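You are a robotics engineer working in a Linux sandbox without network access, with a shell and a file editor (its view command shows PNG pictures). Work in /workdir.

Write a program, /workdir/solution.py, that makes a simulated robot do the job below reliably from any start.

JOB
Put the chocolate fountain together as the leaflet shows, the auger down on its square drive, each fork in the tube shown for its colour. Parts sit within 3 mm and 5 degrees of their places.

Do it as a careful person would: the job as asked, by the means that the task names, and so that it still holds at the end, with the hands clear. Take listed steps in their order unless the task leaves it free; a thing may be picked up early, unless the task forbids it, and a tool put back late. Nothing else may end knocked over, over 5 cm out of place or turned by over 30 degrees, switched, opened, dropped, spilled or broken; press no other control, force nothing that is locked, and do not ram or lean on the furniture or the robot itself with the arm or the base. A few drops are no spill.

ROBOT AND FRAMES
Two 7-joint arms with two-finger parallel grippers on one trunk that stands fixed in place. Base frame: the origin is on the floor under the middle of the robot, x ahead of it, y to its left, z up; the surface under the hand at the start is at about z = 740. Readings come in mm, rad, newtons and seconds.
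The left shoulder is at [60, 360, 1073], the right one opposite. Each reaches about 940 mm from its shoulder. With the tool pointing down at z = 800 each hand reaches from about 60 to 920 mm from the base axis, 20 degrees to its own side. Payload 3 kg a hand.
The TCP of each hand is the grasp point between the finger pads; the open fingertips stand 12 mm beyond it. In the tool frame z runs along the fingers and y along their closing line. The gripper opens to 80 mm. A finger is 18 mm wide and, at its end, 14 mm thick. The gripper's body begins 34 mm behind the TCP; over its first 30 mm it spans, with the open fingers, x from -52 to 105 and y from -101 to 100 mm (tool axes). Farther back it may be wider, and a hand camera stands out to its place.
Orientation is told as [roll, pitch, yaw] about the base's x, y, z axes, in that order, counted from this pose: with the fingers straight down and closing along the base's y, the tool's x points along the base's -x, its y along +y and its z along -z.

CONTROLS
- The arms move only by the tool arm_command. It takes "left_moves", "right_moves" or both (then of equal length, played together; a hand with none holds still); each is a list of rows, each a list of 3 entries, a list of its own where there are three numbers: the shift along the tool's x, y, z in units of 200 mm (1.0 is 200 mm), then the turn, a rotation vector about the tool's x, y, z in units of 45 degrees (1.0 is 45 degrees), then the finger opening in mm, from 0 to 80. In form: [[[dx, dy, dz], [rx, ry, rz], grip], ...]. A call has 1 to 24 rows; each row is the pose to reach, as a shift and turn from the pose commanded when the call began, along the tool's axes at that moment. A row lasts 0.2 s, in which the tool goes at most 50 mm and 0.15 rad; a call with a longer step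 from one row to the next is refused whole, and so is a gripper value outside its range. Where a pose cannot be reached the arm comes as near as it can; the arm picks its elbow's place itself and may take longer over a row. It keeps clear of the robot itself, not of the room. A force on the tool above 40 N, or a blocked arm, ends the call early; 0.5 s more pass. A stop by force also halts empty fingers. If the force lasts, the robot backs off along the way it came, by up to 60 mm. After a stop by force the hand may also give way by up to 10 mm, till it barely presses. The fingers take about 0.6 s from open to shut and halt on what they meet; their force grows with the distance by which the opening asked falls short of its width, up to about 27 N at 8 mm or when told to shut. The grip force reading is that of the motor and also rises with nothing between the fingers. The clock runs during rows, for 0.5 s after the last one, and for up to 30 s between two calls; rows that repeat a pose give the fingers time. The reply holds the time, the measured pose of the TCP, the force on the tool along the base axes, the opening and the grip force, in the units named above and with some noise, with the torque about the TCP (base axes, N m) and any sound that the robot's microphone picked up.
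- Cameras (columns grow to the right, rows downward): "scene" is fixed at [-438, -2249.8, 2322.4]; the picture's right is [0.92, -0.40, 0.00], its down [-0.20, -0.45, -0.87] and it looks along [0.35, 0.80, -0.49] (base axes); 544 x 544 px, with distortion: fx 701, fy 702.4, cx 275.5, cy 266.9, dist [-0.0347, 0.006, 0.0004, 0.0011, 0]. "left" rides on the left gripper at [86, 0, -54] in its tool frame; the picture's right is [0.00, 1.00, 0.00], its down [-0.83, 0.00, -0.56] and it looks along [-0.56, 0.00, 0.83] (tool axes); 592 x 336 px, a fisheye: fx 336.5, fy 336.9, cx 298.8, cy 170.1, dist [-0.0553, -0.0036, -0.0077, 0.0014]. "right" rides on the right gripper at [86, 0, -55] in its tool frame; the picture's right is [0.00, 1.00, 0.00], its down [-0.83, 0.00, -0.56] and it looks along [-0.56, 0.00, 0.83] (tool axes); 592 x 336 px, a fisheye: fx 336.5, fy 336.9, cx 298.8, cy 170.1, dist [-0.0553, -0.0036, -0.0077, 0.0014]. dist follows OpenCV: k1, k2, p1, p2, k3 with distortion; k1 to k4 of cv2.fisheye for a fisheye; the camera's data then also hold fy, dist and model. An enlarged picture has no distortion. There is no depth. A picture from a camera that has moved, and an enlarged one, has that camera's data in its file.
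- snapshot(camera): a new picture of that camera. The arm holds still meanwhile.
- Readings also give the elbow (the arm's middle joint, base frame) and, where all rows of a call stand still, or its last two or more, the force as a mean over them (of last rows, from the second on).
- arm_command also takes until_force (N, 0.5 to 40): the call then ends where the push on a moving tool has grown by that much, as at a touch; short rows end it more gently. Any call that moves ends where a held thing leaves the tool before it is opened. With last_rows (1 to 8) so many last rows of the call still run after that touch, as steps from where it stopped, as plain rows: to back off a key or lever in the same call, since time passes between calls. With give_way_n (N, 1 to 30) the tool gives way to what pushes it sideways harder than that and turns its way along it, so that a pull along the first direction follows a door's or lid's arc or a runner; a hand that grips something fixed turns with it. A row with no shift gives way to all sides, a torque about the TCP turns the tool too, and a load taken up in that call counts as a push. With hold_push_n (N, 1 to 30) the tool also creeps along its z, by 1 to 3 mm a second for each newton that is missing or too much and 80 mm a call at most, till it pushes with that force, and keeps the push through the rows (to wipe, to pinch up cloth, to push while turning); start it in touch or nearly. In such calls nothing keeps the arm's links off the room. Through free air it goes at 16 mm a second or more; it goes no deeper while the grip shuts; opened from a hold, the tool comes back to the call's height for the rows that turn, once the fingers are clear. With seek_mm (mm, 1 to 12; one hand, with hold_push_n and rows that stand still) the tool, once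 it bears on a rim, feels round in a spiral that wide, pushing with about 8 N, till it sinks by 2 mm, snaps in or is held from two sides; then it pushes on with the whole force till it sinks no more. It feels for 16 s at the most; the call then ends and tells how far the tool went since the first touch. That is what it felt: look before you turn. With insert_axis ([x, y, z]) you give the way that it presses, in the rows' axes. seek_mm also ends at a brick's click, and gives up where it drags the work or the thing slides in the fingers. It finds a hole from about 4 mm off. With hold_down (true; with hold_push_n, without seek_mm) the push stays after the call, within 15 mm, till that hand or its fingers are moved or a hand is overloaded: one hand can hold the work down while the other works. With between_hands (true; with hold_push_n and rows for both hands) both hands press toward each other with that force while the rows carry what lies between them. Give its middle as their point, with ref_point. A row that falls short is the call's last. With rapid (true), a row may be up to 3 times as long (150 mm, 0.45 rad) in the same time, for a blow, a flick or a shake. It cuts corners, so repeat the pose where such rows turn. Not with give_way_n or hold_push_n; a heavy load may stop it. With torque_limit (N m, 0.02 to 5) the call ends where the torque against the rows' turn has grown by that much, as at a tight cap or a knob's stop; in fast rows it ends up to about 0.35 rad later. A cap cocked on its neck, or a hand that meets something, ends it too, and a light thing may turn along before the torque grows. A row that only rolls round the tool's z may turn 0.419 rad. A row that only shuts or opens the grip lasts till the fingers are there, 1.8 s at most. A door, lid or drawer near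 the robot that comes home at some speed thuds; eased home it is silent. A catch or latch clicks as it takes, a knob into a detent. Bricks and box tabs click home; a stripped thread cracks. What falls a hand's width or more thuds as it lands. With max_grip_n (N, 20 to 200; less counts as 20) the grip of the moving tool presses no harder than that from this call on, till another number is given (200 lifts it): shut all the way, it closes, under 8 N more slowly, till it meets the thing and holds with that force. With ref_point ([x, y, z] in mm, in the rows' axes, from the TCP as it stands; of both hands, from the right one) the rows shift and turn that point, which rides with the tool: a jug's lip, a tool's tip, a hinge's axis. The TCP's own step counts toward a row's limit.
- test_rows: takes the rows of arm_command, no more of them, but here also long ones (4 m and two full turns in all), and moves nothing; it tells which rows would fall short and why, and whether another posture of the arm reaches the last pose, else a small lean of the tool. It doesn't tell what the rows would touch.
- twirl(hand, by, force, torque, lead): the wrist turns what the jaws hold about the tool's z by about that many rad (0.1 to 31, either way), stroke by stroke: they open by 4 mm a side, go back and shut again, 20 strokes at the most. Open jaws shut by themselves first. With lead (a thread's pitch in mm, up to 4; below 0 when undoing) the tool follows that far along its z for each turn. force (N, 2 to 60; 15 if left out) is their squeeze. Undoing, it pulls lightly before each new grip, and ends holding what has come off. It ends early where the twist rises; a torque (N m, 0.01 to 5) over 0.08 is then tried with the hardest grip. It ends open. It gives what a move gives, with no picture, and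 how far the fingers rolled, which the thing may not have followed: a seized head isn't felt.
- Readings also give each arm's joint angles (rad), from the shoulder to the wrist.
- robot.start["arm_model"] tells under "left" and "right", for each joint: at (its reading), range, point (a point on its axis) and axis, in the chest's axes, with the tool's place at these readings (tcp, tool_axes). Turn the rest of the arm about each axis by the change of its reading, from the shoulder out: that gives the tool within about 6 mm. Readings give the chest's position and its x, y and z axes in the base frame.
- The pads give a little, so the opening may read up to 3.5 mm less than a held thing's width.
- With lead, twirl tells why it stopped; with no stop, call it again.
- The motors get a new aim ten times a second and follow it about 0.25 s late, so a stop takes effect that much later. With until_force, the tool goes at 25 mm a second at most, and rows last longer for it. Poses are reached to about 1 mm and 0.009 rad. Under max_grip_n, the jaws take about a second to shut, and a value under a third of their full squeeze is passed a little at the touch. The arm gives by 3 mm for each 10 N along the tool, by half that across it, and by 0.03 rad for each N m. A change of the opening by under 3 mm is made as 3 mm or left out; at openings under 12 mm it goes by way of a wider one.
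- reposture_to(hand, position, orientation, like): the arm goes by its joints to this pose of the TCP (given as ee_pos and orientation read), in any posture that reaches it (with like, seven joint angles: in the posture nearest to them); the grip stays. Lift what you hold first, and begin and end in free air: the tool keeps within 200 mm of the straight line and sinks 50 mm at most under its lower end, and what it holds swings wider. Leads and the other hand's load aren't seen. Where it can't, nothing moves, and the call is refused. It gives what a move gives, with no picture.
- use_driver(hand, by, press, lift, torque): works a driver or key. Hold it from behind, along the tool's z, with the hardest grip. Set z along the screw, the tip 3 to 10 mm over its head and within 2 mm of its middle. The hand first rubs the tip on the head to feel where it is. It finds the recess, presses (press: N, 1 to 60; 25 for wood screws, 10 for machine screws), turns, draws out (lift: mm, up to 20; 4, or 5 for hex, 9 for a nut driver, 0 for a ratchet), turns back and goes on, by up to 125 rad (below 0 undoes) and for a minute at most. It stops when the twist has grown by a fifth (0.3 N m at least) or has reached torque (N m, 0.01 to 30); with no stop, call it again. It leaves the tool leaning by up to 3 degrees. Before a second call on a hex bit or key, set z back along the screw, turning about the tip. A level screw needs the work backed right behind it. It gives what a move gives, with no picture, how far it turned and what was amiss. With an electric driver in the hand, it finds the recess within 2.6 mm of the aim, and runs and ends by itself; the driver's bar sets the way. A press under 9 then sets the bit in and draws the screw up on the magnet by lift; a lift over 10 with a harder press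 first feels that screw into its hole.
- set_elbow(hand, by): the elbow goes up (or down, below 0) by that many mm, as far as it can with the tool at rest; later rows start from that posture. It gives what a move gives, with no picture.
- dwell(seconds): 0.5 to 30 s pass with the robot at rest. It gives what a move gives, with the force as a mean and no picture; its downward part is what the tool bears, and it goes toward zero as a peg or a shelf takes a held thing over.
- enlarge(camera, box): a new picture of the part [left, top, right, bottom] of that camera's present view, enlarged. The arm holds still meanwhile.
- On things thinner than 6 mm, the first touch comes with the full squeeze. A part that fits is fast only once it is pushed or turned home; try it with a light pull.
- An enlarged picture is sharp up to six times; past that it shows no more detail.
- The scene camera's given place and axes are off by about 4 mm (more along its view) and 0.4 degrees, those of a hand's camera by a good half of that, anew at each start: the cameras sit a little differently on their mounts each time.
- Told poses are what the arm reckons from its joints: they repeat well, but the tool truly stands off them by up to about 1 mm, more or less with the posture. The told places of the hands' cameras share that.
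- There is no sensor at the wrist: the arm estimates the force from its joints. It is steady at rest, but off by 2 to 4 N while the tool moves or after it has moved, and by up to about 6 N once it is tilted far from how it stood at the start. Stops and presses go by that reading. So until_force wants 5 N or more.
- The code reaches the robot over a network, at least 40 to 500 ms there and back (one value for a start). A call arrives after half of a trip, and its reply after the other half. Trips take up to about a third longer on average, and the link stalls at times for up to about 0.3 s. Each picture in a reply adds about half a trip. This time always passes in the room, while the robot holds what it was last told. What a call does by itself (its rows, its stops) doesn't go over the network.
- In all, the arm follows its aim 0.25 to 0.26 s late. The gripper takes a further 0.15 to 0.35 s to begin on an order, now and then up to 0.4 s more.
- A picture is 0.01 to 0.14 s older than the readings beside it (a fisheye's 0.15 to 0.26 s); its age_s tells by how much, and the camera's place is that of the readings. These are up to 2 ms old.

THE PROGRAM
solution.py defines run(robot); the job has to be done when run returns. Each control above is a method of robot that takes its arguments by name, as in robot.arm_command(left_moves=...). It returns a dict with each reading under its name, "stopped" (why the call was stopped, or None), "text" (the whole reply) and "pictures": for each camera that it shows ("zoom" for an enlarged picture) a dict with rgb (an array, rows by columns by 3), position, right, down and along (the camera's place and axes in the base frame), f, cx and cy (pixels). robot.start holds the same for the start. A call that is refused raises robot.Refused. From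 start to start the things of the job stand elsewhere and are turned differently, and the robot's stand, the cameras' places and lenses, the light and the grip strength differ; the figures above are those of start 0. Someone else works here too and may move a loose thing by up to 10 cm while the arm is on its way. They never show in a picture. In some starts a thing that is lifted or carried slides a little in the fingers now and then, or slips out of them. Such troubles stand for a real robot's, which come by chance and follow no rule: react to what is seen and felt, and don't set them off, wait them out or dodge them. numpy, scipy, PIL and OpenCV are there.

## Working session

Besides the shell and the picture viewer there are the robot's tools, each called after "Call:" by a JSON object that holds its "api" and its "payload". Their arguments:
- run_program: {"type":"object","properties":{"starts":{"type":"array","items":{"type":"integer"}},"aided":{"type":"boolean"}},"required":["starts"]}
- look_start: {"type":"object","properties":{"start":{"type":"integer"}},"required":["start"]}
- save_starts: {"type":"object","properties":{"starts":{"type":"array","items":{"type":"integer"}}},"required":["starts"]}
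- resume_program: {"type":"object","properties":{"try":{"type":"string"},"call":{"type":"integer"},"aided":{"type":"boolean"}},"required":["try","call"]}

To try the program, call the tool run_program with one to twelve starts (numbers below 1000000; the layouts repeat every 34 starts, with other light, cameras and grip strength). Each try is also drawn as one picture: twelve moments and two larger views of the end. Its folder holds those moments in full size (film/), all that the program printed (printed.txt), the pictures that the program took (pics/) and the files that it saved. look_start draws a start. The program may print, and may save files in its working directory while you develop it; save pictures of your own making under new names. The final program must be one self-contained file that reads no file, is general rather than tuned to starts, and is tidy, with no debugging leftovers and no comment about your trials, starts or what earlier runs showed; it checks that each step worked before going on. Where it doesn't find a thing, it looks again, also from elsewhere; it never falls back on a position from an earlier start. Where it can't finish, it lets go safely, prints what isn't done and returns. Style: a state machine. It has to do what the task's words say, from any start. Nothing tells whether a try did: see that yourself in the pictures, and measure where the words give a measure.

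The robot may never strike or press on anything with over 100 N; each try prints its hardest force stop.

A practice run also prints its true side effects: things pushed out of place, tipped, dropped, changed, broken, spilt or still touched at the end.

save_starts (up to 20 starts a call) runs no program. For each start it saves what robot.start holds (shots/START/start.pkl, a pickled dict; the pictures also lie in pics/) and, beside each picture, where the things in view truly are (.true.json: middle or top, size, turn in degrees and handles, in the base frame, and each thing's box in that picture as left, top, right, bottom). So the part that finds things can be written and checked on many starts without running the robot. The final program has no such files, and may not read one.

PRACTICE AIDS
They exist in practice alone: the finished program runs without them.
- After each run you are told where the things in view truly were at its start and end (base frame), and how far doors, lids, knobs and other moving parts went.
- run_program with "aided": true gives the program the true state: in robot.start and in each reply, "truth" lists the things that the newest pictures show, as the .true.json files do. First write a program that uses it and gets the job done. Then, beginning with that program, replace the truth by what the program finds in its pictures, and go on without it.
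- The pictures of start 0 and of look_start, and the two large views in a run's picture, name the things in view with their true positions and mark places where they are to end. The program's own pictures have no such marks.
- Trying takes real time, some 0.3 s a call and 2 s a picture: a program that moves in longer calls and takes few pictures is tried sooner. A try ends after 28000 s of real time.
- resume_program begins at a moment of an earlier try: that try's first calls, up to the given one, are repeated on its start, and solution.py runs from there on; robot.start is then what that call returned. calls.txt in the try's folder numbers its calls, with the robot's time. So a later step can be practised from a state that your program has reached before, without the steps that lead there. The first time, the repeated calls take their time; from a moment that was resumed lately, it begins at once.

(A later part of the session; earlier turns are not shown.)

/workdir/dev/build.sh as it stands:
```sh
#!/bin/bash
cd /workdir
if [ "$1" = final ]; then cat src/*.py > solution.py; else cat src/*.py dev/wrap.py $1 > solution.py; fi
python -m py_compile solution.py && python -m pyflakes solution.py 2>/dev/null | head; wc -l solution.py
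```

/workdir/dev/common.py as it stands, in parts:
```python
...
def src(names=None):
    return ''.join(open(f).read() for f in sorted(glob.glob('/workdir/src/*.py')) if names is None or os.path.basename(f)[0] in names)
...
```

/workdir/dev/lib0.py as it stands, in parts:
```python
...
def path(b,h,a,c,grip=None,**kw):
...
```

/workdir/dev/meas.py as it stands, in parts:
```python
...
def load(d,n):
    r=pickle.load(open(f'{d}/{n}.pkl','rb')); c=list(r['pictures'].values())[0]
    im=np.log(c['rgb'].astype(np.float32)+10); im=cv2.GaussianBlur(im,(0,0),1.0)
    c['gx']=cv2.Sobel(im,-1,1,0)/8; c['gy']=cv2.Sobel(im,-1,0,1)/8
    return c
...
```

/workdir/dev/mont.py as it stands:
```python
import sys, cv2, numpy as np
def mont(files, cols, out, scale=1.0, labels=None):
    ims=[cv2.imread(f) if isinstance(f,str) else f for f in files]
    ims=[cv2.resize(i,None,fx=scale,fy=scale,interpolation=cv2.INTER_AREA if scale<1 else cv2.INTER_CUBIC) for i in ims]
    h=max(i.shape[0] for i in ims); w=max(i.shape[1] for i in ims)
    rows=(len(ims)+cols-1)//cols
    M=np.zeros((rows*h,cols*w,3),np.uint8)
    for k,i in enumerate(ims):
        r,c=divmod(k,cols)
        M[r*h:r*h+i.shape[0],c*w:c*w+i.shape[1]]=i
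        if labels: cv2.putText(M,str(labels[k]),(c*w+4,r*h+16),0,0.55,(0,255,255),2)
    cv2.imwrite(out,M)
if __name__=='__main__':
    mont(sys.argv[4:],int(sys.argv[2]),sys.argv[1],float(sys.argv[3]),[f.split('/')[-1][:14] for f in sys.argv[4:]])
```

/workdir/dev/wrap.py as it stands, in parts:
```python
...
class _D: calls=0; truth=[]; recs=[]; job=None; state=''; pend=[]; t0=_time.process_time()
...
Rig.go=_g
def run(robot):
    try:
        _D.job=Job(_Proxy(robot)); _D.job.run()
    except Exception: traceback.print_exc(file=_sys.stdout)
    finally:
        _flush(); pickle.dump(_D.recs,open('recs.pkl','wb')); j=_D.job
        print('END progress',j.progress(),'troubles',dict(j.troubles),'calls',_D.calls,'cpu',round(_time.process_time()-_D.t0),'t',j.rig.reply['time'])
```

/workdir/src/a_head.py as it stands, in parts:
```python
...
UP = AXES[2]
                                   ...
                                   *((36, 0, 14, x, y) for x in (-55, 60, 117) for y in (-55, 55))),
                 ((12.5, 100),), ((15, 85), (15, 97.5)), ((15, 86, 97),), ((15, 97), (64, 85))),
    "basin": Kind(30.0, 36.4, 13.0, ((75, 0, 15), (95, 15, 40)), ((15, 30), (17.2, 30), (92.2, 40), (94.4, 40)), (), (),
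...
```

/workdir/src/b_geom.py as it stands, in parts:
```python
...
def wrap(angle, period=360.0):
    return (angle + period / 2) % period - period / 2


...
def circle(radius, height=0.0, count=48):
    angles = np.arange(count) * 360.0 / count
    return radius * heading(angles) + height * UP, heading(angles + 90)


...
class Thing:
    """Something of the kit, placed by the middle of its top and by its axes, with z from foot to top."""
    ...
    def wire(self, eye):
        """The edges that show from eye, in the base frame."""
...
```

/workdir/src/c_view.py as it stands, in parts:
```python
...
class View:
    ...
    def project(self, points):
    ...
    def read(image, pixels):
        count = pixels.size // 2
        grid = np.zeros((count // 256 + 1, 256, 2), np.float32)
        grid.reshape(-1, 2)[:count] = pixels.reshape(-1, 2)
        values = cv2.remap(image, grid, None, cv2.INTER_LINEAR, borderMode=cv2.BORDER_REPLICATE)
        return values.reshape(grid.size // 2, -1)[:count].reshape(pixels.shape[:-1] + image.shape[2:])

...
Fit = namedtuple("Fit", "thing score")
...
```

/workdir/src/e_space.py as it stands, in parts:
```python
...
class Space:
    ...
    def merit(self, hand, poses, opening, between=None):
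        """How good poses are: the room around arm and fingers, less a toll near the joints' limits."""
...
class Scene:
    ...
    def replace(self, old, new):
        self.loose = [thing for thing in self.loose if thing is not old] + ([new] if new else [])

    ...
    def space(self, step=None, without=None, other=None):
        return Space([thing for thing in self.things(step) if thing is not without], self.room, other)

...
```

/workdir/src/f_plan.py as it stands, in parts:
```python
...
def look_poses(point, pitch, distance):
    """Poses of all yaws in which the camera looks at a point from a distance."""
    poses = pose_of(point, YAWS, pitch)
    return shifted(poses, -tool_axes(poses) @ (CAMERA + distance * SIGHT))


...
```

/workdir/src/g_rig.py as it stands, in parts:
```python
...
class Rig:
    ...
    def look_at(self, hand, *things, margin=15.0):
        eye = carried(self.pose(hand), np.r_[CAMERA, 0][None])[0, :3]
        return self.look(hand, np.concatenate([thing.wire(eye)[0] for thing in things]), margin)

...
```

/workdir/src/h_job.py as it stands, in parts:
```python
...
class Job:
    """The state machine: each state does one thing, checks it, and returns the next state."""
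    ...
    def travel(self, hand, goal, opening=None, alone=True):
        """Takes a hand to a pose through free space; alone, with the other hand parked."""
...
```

Call:
{"api": "run_program", "payload": {"starts": [0], "aided": true}}

```text
start 0: the program ran to its end; ended at 180 s after 107 calls; force stops 0; side effects: fountain basin is still touched; picture: runs/017_start0/film.png
truly, at the start (base frame, mm): fountain base middle [632.0, -37.0, 797.0], turned 172.0 degrees; fountain basin middle [543.0, 193.0, 760.0], turned -7.0 degrees; riser tube middle [874.0, -337.0, 774.0], turned 44.0 degrees; large tier middle [425.0, 450.0, 758.0], turned -69.0 degrees; riser tube middle [807.0, -140.0, 774.0], turned 0.0 degrees; medium tier middle [860.0, 437.0, 757.0], turned 52.0 degrees; riser tube middle [510.0, -300.0, 774.0], turned -83.0 degrees; small tier middle [793.0, 207.0, 756.0], turned -91.0 degrees; fountain crown middle [723.0, 114.0, 756.0], turned 174.0 degrees; auger middle [718.0, 300.0, 850.0], turned -118.0 degrees; dipping fork middle [667.0, -263.0, 760.0], turned -79.0 degrees; dipping fork middle [652.0, -192.0, 760.0], turned -79.0 degrees; dipping fork middle [674.0, -298.0, 760.0], turned -79.0 degrees; dipping fork middle [659.0, -228.0, 760.0], turned -79.0 degrees; fork rest middle [651.0, -248.0, 749.0], turned -79.0 degrees; door slab middle [581.0, -495.0, 774.0], turned -90.0 degrees
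truly, at the end (base frame, mm): fountain base middle [632.0, -37.0, 797.0], turned 172.0 degrees; fountain basin middle [666.0, -41.0, 886.0], turned -15.0 degrees; riser tube middle [874.0, -337.0, 774.0], turned 44.0 degrees; large tier middle [425.0, 450.0, 758.0], turned -69.0 degrees; riser tube middle [807.0, -140.0, 774.0], turned 0.0 degrees; medium tier middle [860.0, 437.0, 757.0], turned 52.0 degrees; riser tube middle [510.0, -300.0, 774.0], turned -83.0 degrees; small tier middle [793.0, 207.0, 756.0], turned -91.0 degrees; fountain crown middle [723.0, 114.0, 756.0], turned 174.0 degrees; auger middle [718.0, 300.0, 850.0], turned -118.0 degrees; dipping fork middle [667.0, -263.0, 760.0], turned -79.0 degrees; dipping fork middle [652.0, -192.0, 760.0], turned -79.0 degrees; dipping fork middle [674.0, -298.0, 760.0], turned -79.0 degrees; dipping fork middle [659.0, -228.0, 760.0], turned -79.0 degrees; fork rest middle [651.0, -248.0, 749.0], turned -79.0 degrees; leaflet middle [981.0, 45.0, 873.0], turned -91.0 degrees
 tilt0 dyaw-0.3
   fit#30 base 0.77 d[-0.2  0.1  0.9] up[-0.7 -0.1] 2nd 0.77 ERR[ 0.5 -1.1  4. ] tilt0 dyaw-0.4
   fit#33 base 0.79 d[-0.1  0.2 -0.5] up[ 0.  -0.3] 2nd 0.79 ERR[ 0.1  0.6 -0.1] tilt0 dyaw-0.2
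   fit#36 base 0.79 d[-2.4  1.7 -0.9] up[0. 0.] 2nd 0.78 ERR[-1.1  0.7 -0.9] tilt0 dyaw-0.2
   go#38 right [ 639.7   14.  1031.1  232.5    0. ] off 1.1 swivel 25 slack 4 q[0.0, 0.59, 0.74, 1.5, -0.41, 1.21, -3.26]
   fit#40 base 0.79 d[-0.1  0.1  0.1] up[-0.1  0.2] 2nd 0.79 ERR[-0.8 -0.8  1.6] tilt0 dyaw-0.3
   go#42 right [ 400. -400. 1150.    0.    0.] off 2.3 swivel -25 slack 89 q[-0.72, -0.78, 0.46, 2.48, 0.32, 1.4, -0.44]
   fit#47 base 0.77 d[ 0.1 -0.1  0.7] up[-0.2 -0. ] 2nd 0.75 ERR[-0.4 -2.4  6.1] tilt0 dyaw-0.0
   fit#50 base 0.78 d[1.  0.2 1. ] up[ 0.6 -0.3] 2nd 0.64 ERR[-1.1 -1.4  6.1] tilt0 dyaw-0.3
   fit#53 base 0.75 d[-0.   0.1  0.2] up[-0.1  0.3] 2nd 0.74 ERR[-1.   1.3  5. ] tilt0 dyaw-0.2
   fit#56 base 0.78 d[ 0.3 -0.2  2.1] up[-0.5  0.2] 2nd 0.73 ERR[-1.4  0.2  7.2] tilt0 dyaw-0.0
   go#58 left [ 581.2  -87.3 1031.1   67.5    0. ] off 1.6 swivel 23 slack 6 q[1.26, 0.56, -0.7, 1.52, 0.38, 1.2, 1.68]
   fit#60 base 0.80 d[-0.  -0.2  0.8] up[-0.3 -0.5] 2nd 0.77 ERR[-3.2 -2.6  6.7] tilt0 dyaw-0.2
   mounts {'left': [0.54, -0.74, 6.32, 0.14, -0.31, 0.15], 'right': [1.64, -0.53, -0.55, 0.1, -0.32, -0.05]} [662.8 -42.  840. ] 171.69573572284574 left 588.0 far 1078.799999999992
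[60 t113] sight_tower
   fit#64 base 0.68 d[ 1.9  0.5 -0.2] up[0. 0.] ERR[ 1.  -0.  -0.2] tilt0 dyaw-0.3
[64 t123] take seat basin left 22 pick[543.5 191.5 769.  -22.5   0. ] drop[662.8 -42.  854.  -30.    0. ]
   fit#69 basin 0.57 d[-1.4  2.  -0.1] up[0. 0.] ERR[-0.9  0.5 -0.1] tilt0
[76 t141] seat
   fit#81 basin 0.70 d[ 1.2 -0.3 -9. ] up[0.8 0.2] 2nd 0.40 ERR[ 0.3  0.3 -3.3] tilt0
   down#88 high inf foot-off [ 0.1 -0.5] yaw -30 F[0.4, -2.0, 0.9]
   fit#91 basin 0.70 d[-0.2 -0.  -0.1] up[0.3 0. ] ERR[ 0.8  0.7 -2.5] tilt0
   down#97 high inf foot-off [-0.1 -0.3] yaw -30 F[1.3, -3.5, 1.4]
   fit#100 basin 0.68 d[ 0.1 -0.1 -0.4] up[ 0.4 -0.2] ERR[ 0.6  0.2 -3.5] tilt0
   down#104 high inf foot-off [ 1.1 -0.7] yaw -30 F[-7.3, -2.4, 1.7]
   fit#107 basin 0.70 d[ 0.1  0.1 -0. ] up[ 0.3 -0.2] ERR[ 0.6  0.5 -3.2] tilt0
seat: the basin does not go into its place
[107 t179] recover
[107 t179] give_up
not done: basin, riser, large, riser, medium, riser, small, auger, crown, red fork, yellow fork, green fork, blue fork
END progress 0 troubles {0: 1} calls 107 cpu 23 t 179.3
```

```bash
cd /workdir; python - <<'E'
s=open('dev/wrap.py').read()
s=s.replace("""def run(robot):
    try:""","""def run(robot):
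    out=_sys.stdout; _sys.stdout=open('log.txt','w',buffering=1)
    try:""")
s=s.replace("""        print('END progress'""","""        _sys.stdout.close(); _sys.stdout=out
        print('END progress'""")
open('dev/wrap.py','w').write(s)
E
cat >> dev/common.py <<'E'
def recs(run,G):
    run=glob.glob(f'/workdir/runs/{run}*')[0] if not os.path.exists(run) else run
    R=pickle.load(open(run+'/recs.pkl','rb'))
    for r in R: r['run']=run
    return R
def view_of(r,G,mount=None):
    f=glob.glob(f"{r['run']}/pics/{r['n']:03d}_*.png")[0]
    p=dict(r['pic'],rgb=cv2.imread(f)[...,::-1].copy())
    return G['View'](p,r['tcp'],r['tool'],r['opening'],p['mount'] if mount is None else mount)
def draw(v,th,col=(0,0,255),im=None):
    im=np.ascontiguousarray(v.rgb[...,::-1]).copy() if im is None else im
    for p in v.project(th.wire(v.place)[0]):
        if np.abs(p).max()<5000: cv2.circle(im,(int(p[0]*8),int(p[1]*8)),8,col,-1,cv2.LINE_AA,3)
    return im
E
cat > dev/ov.py <<'E'
from common import *
exec(src('abc'))
R=recs(sys.argv[1],globals()); ims=[]; ns=list(map(int,sys.argv[4:]))
for n in ns:
    Q=[r for r in R if r['n']==n]
    if not Q: ims.append(np.ascontiguousarray(cv2.imread(glob.glob(f"{R[0]['run']}/pics/{n:03d}_*.png")[0])[::-1,::-1])); continue
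    v=view_of(Q[0],globals()); im=None
    for r in Q: im=draw(v,Thing(*r['found']),im=im)
    ims.append(np.ascontiguousarray(im[::-1,::-1]))
mont(ims,int(sys.argv[2]),'v/a.png',float(sys.argv[3]),ns)
E
head -12 runs/017_start0/printed.txt; python dev/ov.py 017 3 0.9 30 50 64 69 81 91; sed -n 70,84p runs/017_start0/calls.txt | cut -c1-200
```

```text
[0 t0] survey
    (array([665. , -42.5]), 171) basin[544 192] large[424 450] crown[724 112] riser[ 510 -299] riser[ 808 -140] riser[ 874 -335] small[792 206] medium[858 438] red[ 598 -276] yellow[ 583 -208] green[ 605 -312] blue[ 591 -241] auger[718 300]
[20 t26] read_leaflet
forks, from the base's +y to its -y: blue, green, yellow, red
[24 t42] calibrate
   fit#27 base 0.78 d[-0.1 -0.3 -0.6] up[0.2 0. ] 2nd 0.77 ERR[-0.2 -1.2  0.2] tilt0 dyaw-0.3
   fit#30 base 0.77 d[-0.2  0.1  0.9] up[-0.7 -0.1] 2nd 0.77 ERR[ 0.5 -1.1  4. ] tilt0 dyaw-0.4
   fit#33 base 0.79 d[-0.1  0.2 -0.5] up[ 0.  -0.3] 2nd 0.79 ERR[ 0.1  0.6 -0.1] tilt0 dyaw-0.2
   fit#36 base 0.79 d[-2.4  1.7 -0.9] up[0. 0.] 2nd 0.78 ERR[-1.1  0.7 -0.9] tilt0 dyaw-0.2
   go#38 right [ 639.7   14.  1031.1  232.5    0. ] off 1.1 swivel 25 slack 4 q[0.0, 0.59, 0.74, 1.5, -0.41, 1.21, -3.26]
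   fit#40 base 0.79 d[-0.1  0.1  0.1] up[-0.1  0.2] 2nd 0.79 ERR[-0.8 -0.8  1.6] tilt0 dyaw-0.3
   go#42 right [ 400. -400. 1150.    0.    0.] off 2.3 swivel -25 slack 89 q[-0.72, -0.78, 0.46, 2.48, 0.32, 1.4, -0.44]
70 131.9 s arm_command
71 132.7 s arm_command
72 133.6 s arm_command
73 134.4 s arm_command
74 137.4 s arm_command
75 139.2 s arm_command
76 140.9 s arm_command
77 143.4 s arm_command
78 145.8 s arm_command
79 147.5 s arm_command
80 148.7 s dwell
81 148.8 s enlarge
82 150.5 s arm_command
83 151.4 s arm_command
84 152.2 s arm_commandTraceback (most recent call last):
  File "/workdir/dev/ov.py", line 7, in <module>
    v=view_of(Q[0],globals()); im=None
  File "/workdir/dev/common.py", line 33, in view_of
    f=glob.glob(f"{r['run']}/pics/{r['n']:03d}_*.png")[0]
      ~~~~~~~~~~~~~~~~~~~~~~~~~~~~~~~~~~~~~~~~~~~~~~~~^^^
IndexError: list index out of range
```

```bash
cd /workdir; ls runs/017_start0/pics | grep png | tr '\n' ' '; ls runs/017_start0; grep -n "enlarge\|snapshot" runs/017_start0/calls.txt | cut -d: -f2 | cut -d' ' -f1 | tr '\n' ' '
```

```text
000_left.png 000_right.png 000_scene.png 005_left.png 008_left.png 012_left.png 017_right.png 020_right.png 024_right.png 027_zoom.png 029_zoom.png 033_zoom.png 037_zoom.png 041_zoom.png 044_zoom.png 050_zoom.png 060_zoom.png 064_zoom.png 068_zoom.png 072_zoom.png 076_zoom.png 082_zoom.png 088_zoom.png 102_zoom.png 114_zoom.png 124_zoom.png 132_zoom.png calls.txt
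film
film.png
pics
printed.txt
recs.pkl
solution.py
4 7 10 14 17 20 22 24 27 30 33 36 40 47 50 53 56 60 64 69 81 91 100 107 
```

```bash
cd /workdir; cat >> dev/common.py <<'E'
_PM={}
def pic_file(run,n):
    if run not in _PM:
        ns=[int(l.split()[0]) for l in open(run+'/calls.txt') if 'enlarge' in l or 'snapshot' in l]
        fs=sorted((f for f in glob.glob(run+'/pics/*.png') if not os.path.basename(f).startswith('000')),key=lambda f:int(os.path.basename(f).split('_')[0]))
        _PM[run]=dict(zip(ns,fs))
    return _PM[run][n]
E
sed -i "s|    f=glob.glob(f\"{r\['run'\]}/pics/{r\['n'\]:03d}_\*.png\")\[0\]|    f=pic_file(r['run'],r['n'])|" dev/common.py
sed -i "s|cv2.imread(glob.glob(f\"{R\[0\]\['run'\]}/pics/{n:03d}_\*.png\")\[0\])|cv2.imread(pic_file(R[0]['run'],n))|" dev/ov.py
python dev/ov.py 017 3 0.9 30 50 64 69 81 91
```

```text
(no output)
```

View /workdir/v/a.png

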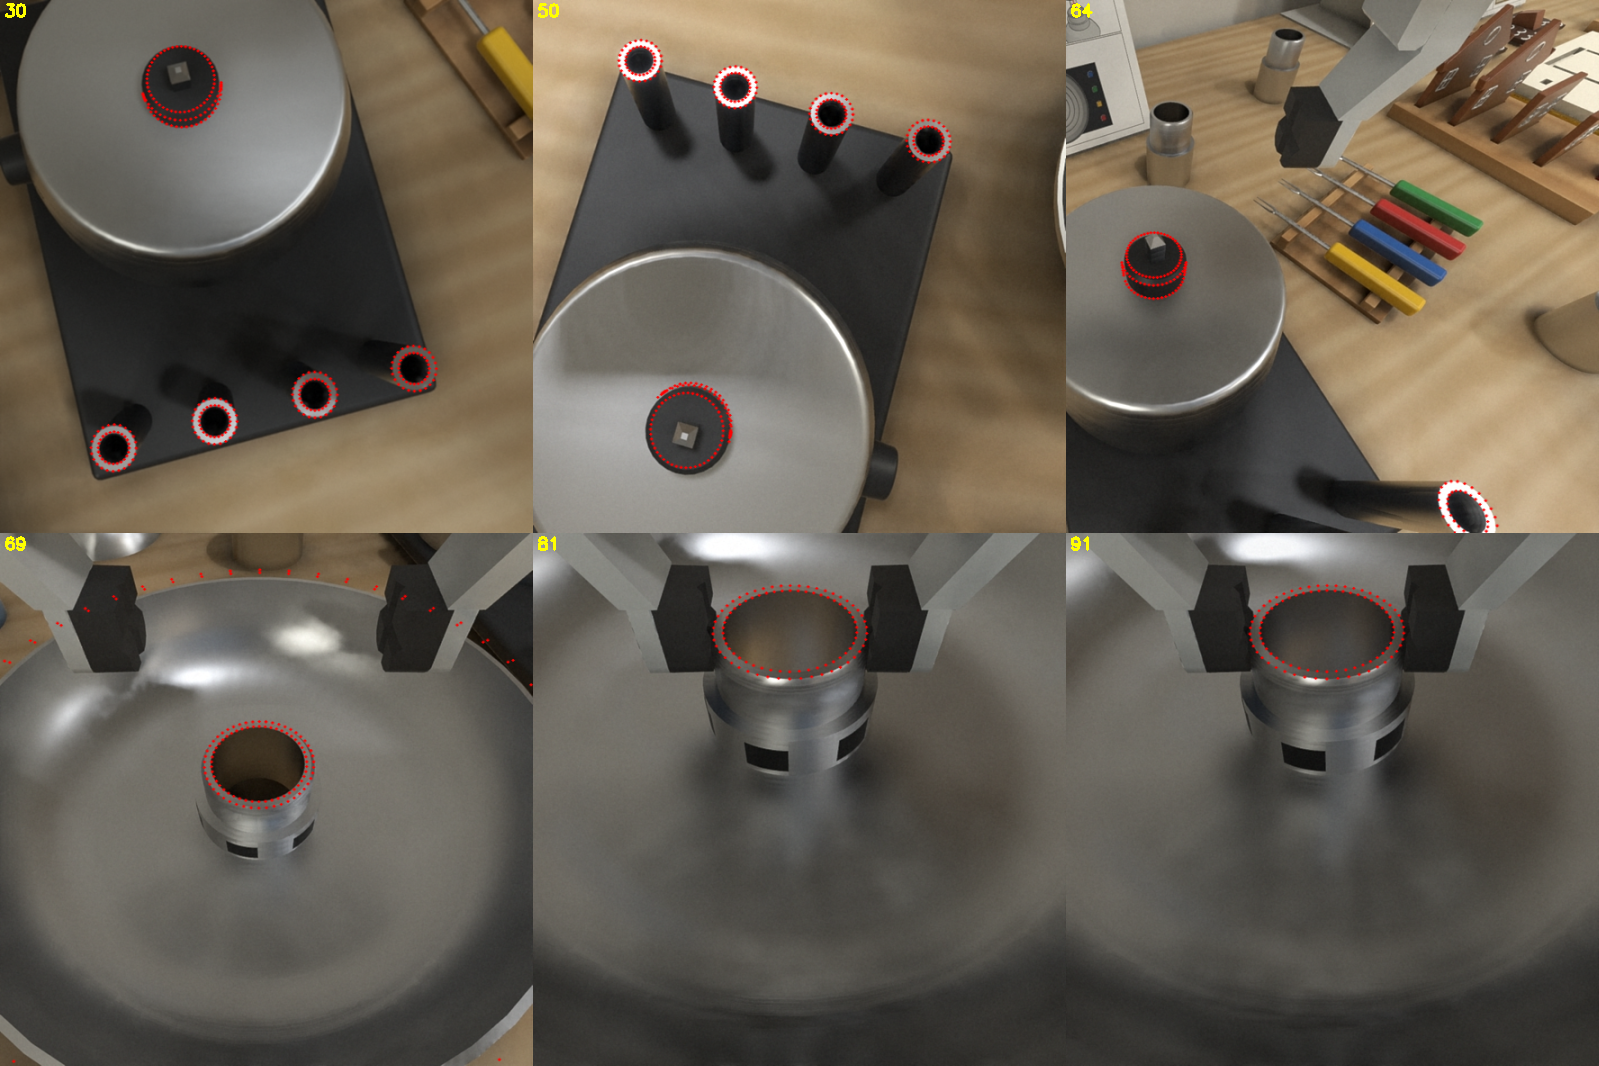

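```bash
cd /workdir; sed -i 's/((12.5, 100),), ((15, 85), (15, 97.5)), ((15, 86, 97),)/((12.5, 100), (15, 97.5)), ((15, 85),), ((15, 86, 97),)/' src/a_head.py
cat > dev/x1.py <<'E'
def _collect(self):
    sc=self.scene
    for th in [sc.base]+[t for t in sc.loose if t.kind!='riser' and t.kind!='fork'][:7]+[t for t in sc.loose if t.kind=='riser'][:1]+[t for t in sc.loose if t.kind=='fork'][:2]+[sc.pot]:
        hand='left' if th.top[1]>60 else 'right'
        mid=(th.top+th.foot)/2 if th.kind not in('base','auger') else th.top-(5 if th.kind=='base' else 60)*UP
        D={'basin':230,'auger':240,'pot':330,'fork':190}.get(th.kind,165)
        for pitch,pick in ((22,0.2),(-8,0.6),(-22,0.5)):
            P=look_poses(mid,pitch,D); P=P[sc.space().merit(hand,P,80.)>12]
            if not len(P): continue
            try: self.travel(hand,P[int(pick*len(P))],80)
            except Trouble as e: print(e); continue
            t=Thing('spigot',th.top) if th.kind=='base' else th
            v=self.rig.look_at(hand,t,margin=12); _D.pend.append((v,th,Fit(th,0.),'collect'))
Job.choose=_collect
E
dev/build.sh dev/x1.py
```

```text
1624 solution.py
```

Call:
{"api": "run_program", "payload": {"starts": [0,10,18,29], "aided": true}}

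```text
start 0: the program ran to its end; ended at 240 s after 131 calls; force stops 0; side effects: none; picture: runs/018_start0/film.png
truly, at the start (base frame, mm): fountain base middle [632.0, -37.0, 797.0], turned 172.0 degrees; fountain basin middle [543.0, 193.0, 760.0], turned -7.0 degrees; riser tube middle [874.0, -337.0, 774.0], turned 44.0 degrees; large tier middle [425.0, 450.0, 758.0], turned -69.0 degrees; riser tube middle [807.0, -140.0, 774.0], turned 0.0 degrees; medium tier middle [860.0, 437.0, 757.0], turned 52.0 degrees; riser tube middle [510.0, -300.0, 774.0], turned -83.0 degrees; small tier middle [793.0, 207.0, 756.0], turned -91.0 degrees; fountain crown middle [723.0, 114.0, 756.0], turned 174.0 degrees; auger middle [718.0, 300.0, 850.0], turned -118.0 degrees; dipping fork middle [667.0, -263.0, 760.0], turned -79.0 degrees; dipping fork middle [652.0, -192.0, 760.0], turned -79.0 degrees; dipping fork middle [674.0, -298.0, 760.0], turned -79.0 degrees; dipping fork middle [659.0, -228.0, 760.0], turned -79.0 degrees; fork rest middle [651.0, -248.0, 749.0], turned -79.0 degrees; door slab middle [581.0, -495.0, 774.0], turned -90.0 degrees
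truly, at the end (base frame, mm): fountain base middle [632.0, -37.0, 797.0], turned 172.0 degrees; fountain basin middle [543.0, 193.0, 760.0], turned -7.0 degrees; riser tube middle [874.0, -337.0, 774.0], turned 44.0 degrees; large tier middle [425.0, 450.0, 758.0], turned -69.0 degrees; riser tube middle [807.0, -140.0, 774.0], turned 0.0 degrees; medium tier middle [860.0, 437.0, 757.0], turned 52.0 degrees; riser tube middle [510.0, -300.0, 774.0], turned -83.0 degrees; small tier middle [793.0, 207.0, 756.0], turned -91.0 degrees; fountain crown middle [723.0, 114.0, 756.0], turned 174.0 degrees; auger middle [718.0, 300.0, 850.0], turned -118.0 degrees; dipping fork middle [667.0, -263.0, 760.0], turned -79.0 degrees; dipping fork middle [652.0, -192.0, 760.0], turned -79.0 degrees; dipping fork middle [674.0, -298.0, 760.0], turned -79.0 degrees; dipping fork middle [659.0, -228.0, 760.0], turned -79.0 degrees; narrow pot middle [718.0, 300.0, 777.0], turned -118.0 degrees; door slab middle [581.0, -495.0, 774.0], turned -90.0 degrees
END progress 0 troubles {} calls 131 cpu 17 t 240.2

start 10: the program ran to its end; ended at 342 s after 172 calls; force stops 0; side effects: pressed on window sash2 with the arm or base; picture: runs/018_start10/film.png
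truly, at the start (base frame, mm): fountain base middle [549.0, -13.0, 797.0], turned -169.0 degrees; fountain basin middle [484.0, 238.0, 760.0], turned -176.0 degrees; riser tube middle [828.0, -325.0, 774.0], turned -161.0 degrees; large tier middle [508.0, 455.0, 758.0], turned -143.0 degrees; riser tube middle [524.0, -236.0, 774.0], turned 146.0 degrees; medium tier middle [701.0, 444.0, 757.0], turned 142.0 degrees; riser tube middle [659.0, -374.0, 774.0], turned -137.0 degrees; small tier middle [723.0, 210.0, 756.0], turned -34.0 degrees; fountain crown middle [767.0, -77.0, 756.0], turned -116.0 degrees; auger middle [732.0, 316.0, 850.0], turned -105.0 degrees; dipping fork middle [667.0, -245.0, 760.0], turned -103.0 degrees; dipping fork middle [683.0, -175.0, 760.0], turned -103.0 degrees; dipping fork middle [659.0, -280.0, 760.0], turned -103.0 degrees; dipping fork middle [675.0, -210.0, 760.0], turned -103.0 degrees; fork rest middle [659.0, -225.0, 749.0], turned -103.0 degrees; narrow pot middle [732.0, 316.0, 777.0], turned -105.0 degrees
truly, at the end (base frame, mm): fountain base middle [549.0, -13.0, 797.0], turned -169.0 degrees; fountain basin middle [484.0, 238.0, 760.0], turned -176.0 degrees; riser tube middle [828.0, -325.0, 774.0], turned -161.0 degrees; large tier middle [508.0, 455.0, 758.0], turned -143.0 degrees; riser tube middle [524.0, -236.0, 774.0], turned 146.0 degrees; medium tier middle [701.0, 444.0, 757.0], turned 142.0 degrees; riser tube middle [659.0, -374.0, 774.0], turned -137.0 degrees; small tier middle [723.0, 210.0, 756.0], turned -34.0 degrees; fountain crown middle [767.0, -77.0, 756.0], turned -116.0 degrees; auger middle [732.0, 316.0, 850.0], turned -105.0 degrees; dipping fork middle [667.0, -245.0, 760.0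], turned -103.0 degrees; dipping fork middle [683.0, -175.0, 760.0], turned -103.0 degrees; dipping fork middle [659.0, -280.0, 760.0], turned -103.0 degrees; dipping fork middle [675.0, -210.0, 760.0], turned -103.0 degrees; narrow pot middle [732.0, 316.0, 777.0], turned -105.0 degrees; door slab middle [531.0, -495.0, 774.0], turned -90.0 degrees
END progress 0 troubles {} calls 172 cpu 20 t 342.0

start 18: the program ran to its end; ended at 354 s after 192 calls; force stops 0; side effects: none; picture: runs/018_start18/film.png
truly, at the start (base frame, mm): fountain base middle [577.0, -19.0, 797.0], turned -19.0 degrees; fountain basin middle [551.0, 243.0, 760.0], turned -87.0 degrees; riser tube middle [775.0, -88.0, 774.0], turned 138.0 degrees; large tier middle [546.0, 447.0, 758.0], turned 67.0 degrees; riser tube middle [441.0, -283.0, 774.0], turned 150.0 degrees; medium tier middle [844.0, 402.0, 757.0], turned 59.0 degrees; riser tube middle [856.0, -230.0, 774.0], turned -12.0 degrees; small tier middle [739.0, 184.0, 756.0], turned -20.0 degrees; fountain crown middle [778.0, 43.0, 756.0], turned 85.0 degrees; auger middle [763.0, 279.0, 850.0], turned -89.0 degrees; dipping fork middle [643.0, -257.0, 760.0], turned -79.0 degrees; dipping fork middle [629.0, -187.0, 760.0], turned -79.0 degrees; dipping fork middle [650.0, -293.0, 760.0], turned -79.0 degrees; dipping fork middle [636.0, -222.0, 760.0], turned -79.0 degrees; narrow pot middle [763.0, 279.0, 777.0], turned -89.0 degrees; fork rest middle [628.0, -242.0, 749.0], turned -79.0 degrees
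truly, at the end (base frame, mm): fountain base middle [577.0, -19.0, 797.0], turned -19.0 degrees; fountain basin middle [551.0, 243.0, 760.0], turned -87.0 degrees; riser tube middle [775.0, -88.0, 774.0], turned 138.0 degrees; large tier middle [546.0, 447.0, 758.0], turned 67.0 degrees; riser tube middle [441.0, -283.0, 774.0], turned 150.0 degrees; medium tier middle [844.0, 402.0, 757.0], turned 59.0 degrees; riser tube middle [856.0, -230.0, 774.0], turned -12.0 degrees; small tier middle [739.0, 184.0, 756.0], turned -20.0 degrees; fountain crown middle [778.0, 43.0, 756.0], turned 85.0 degrees; auger middle [763.0, 279.0, 850.0], turned -89.0 degrees; dipping fork middle [643.0, -257.0, 760.0], turned -79.0 degrees; dipping fork middle [629.0, -187.0, 760.0], turned -79.0 degrees; dipping fork middle [650.0, -293.0, 760.0], turned -79.0 degrees; dipping fork middle [636.0, -222.0, 760.0], turned -79.0 degrees; narrow pot middle [763.0, 279.0, 777.0], turned -89.0 degrees; leaflet middle [929.0, 78.0, 873.0], turned -92.0 degrees
END progress 0 troubles {} calls 192 cpu 19 t 353.9

start 29: the program ran to its end; ended at 281 s after 142 calls; force stops 0; side effects: none; picture: runs/018_start29/film.png
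truly, at the start (base frame, mm): fountain base middle [525.0, 25.0, 797.0], turned 5.0 degrees; fountain basin middle [558.0, 270.0, 760.0], turned 9.0 degrees; riser tube middle [874.0, -229.0, 774.0], turned -159.0 degrees; large tier middle [507.0, 479.0, 758.0], turned 84.0 degrees; riser tube middle [727.0, -355.0, 774.0], turned 158.0 degrees; medium tier middle [800.0, 428.0, 757.0], turned 176.0 degrees; riser tube middle [383.0, -141.0, 774.0], turned 135.0 degrees; small tier middle [746.0, 169.0, 756.0], turned -23.0 degrees; fountain crown middle [749.0, -5.0, 756.0], turned 39.0 degrees; auger middle [727.0, 293.0, 850.0], turned -125.0 degrees; dipping fork middle [642.0, -232.0, 760.0], turned -85.0 degrees; dipping fork middle [636.0, -161.0, 760.0], turned -85.0 degrees; dipping fork middle [645.0, -268.0, 760.0], turned -85.0 degrees; dipping fork middle [639.0, -196.0, 760.0], turned -85.0 degrees; fork rest middle [629.0, -215.0, 749.0], turned -85.0 degrees; narrow pot middle [727.0, 293.0, 777.0], turned -125.0 degrees
truly, at the end (base frame, mm): fountain base middle [525.0, 25.0, 797.0], turned 5.0 degrees; fountain basin middle [558.0, 270.0, 760.0], turned 9.0 degrees; riser tube middle [874.0, -229.0, 774.0], turned -159.0 degrees; large tier middle [507.0, 479.0, 758.0], turned 84.0 degrees; riser tube middle [727.0, -355.0, 774.0], turned 158.0 degrees; medium tier middle [800.0, 428.0, 757.0], turned 176.0 degrees; riser tube middle [383.0, -141.0, 774.0], turned 135.0 degrees; small tier middle [746.0, 169.0, 756.0], turned -23.0 degrees; fountain crown middle [749.0, -5.0, 756.0], turned 39.0 degrees; auger middle [727.0, 293.0, 850.0], turned -125.0 degrees; dipping fork middle [642.0, -232.0, 760.0], turned -85.0 degrees; dipping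 fork middle [636.0, -161.0, 760.0], turned -85.0 degrees; dipping fork middle [645.0, -268.0, 760.0], turned -85.0 degrees; dipping fork middle [639.0, -196.0, 760.0], turned -85.0 degrees; narrow pot middle [727.0, 293.0, 777.0], turned -125.0 degrees; door slab middle [531.0, -495.0, 774.0], turned -90.0 degrees
END progress 0 troubles {} calls 142 cpu 18 t 280.2
```

```bash
cd /workdir; ls; ls src dev runs | head -100; wc -l src/*.py; cat dev/build.sh
```

```text
__pycache__
dev
old
pics
runs
shots
solution.py
src
start0
v
dev:
build.sh
common.py
e1.py
e2.py
e3.py
e4.py
e5.py
e6.py
e7.py
e8.py
kin.py
lay.py
lib0.py
lib1.py
m2.py
m3.py
meas.py
mont.py
mos.py
ov.py
show.py
t1.py
t2.py
t3.py
t4.py
t5.py
t6.py
t7.py
wrap.py
x1.py

runs:
002_start1
004_start0
005_start0
006_start11
007_start11
008_start27
008_start7
009_start15
009_start19
009_start2
009_start22
009_start25
009_start30
009_start7
009_start8
010_start0
011_start0
012_start0
013_start0
014_start0
015_start0
016_start0
017_start0
018_start0
018_start10
018_start18
018_start29

src:
a_head.py
b_geom.py
c_view.py
d_survey.py
e_space.py
f_plan.py
g_rig.py
h_job.py
   88 src/a_head.py
  182 src/b_geom.py
  201 src/c_view.py
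  148 src/d_survey.py
  195 src/e_space.py
  233 src/f_plan.py
  114 src/g_rig.py
  363 src/h_job.py
 1524 total
#!/bin/bash
cd /workdir
if [ "$1" = final ]; then cat src/*.py > solution.py; else cat src/*.py dev/wrap.py $1 > solution.py; fi
python -m py_compile solution.py && python -m pyflakes solution.py 2>/dev/null | head; wc -l solution.py
```

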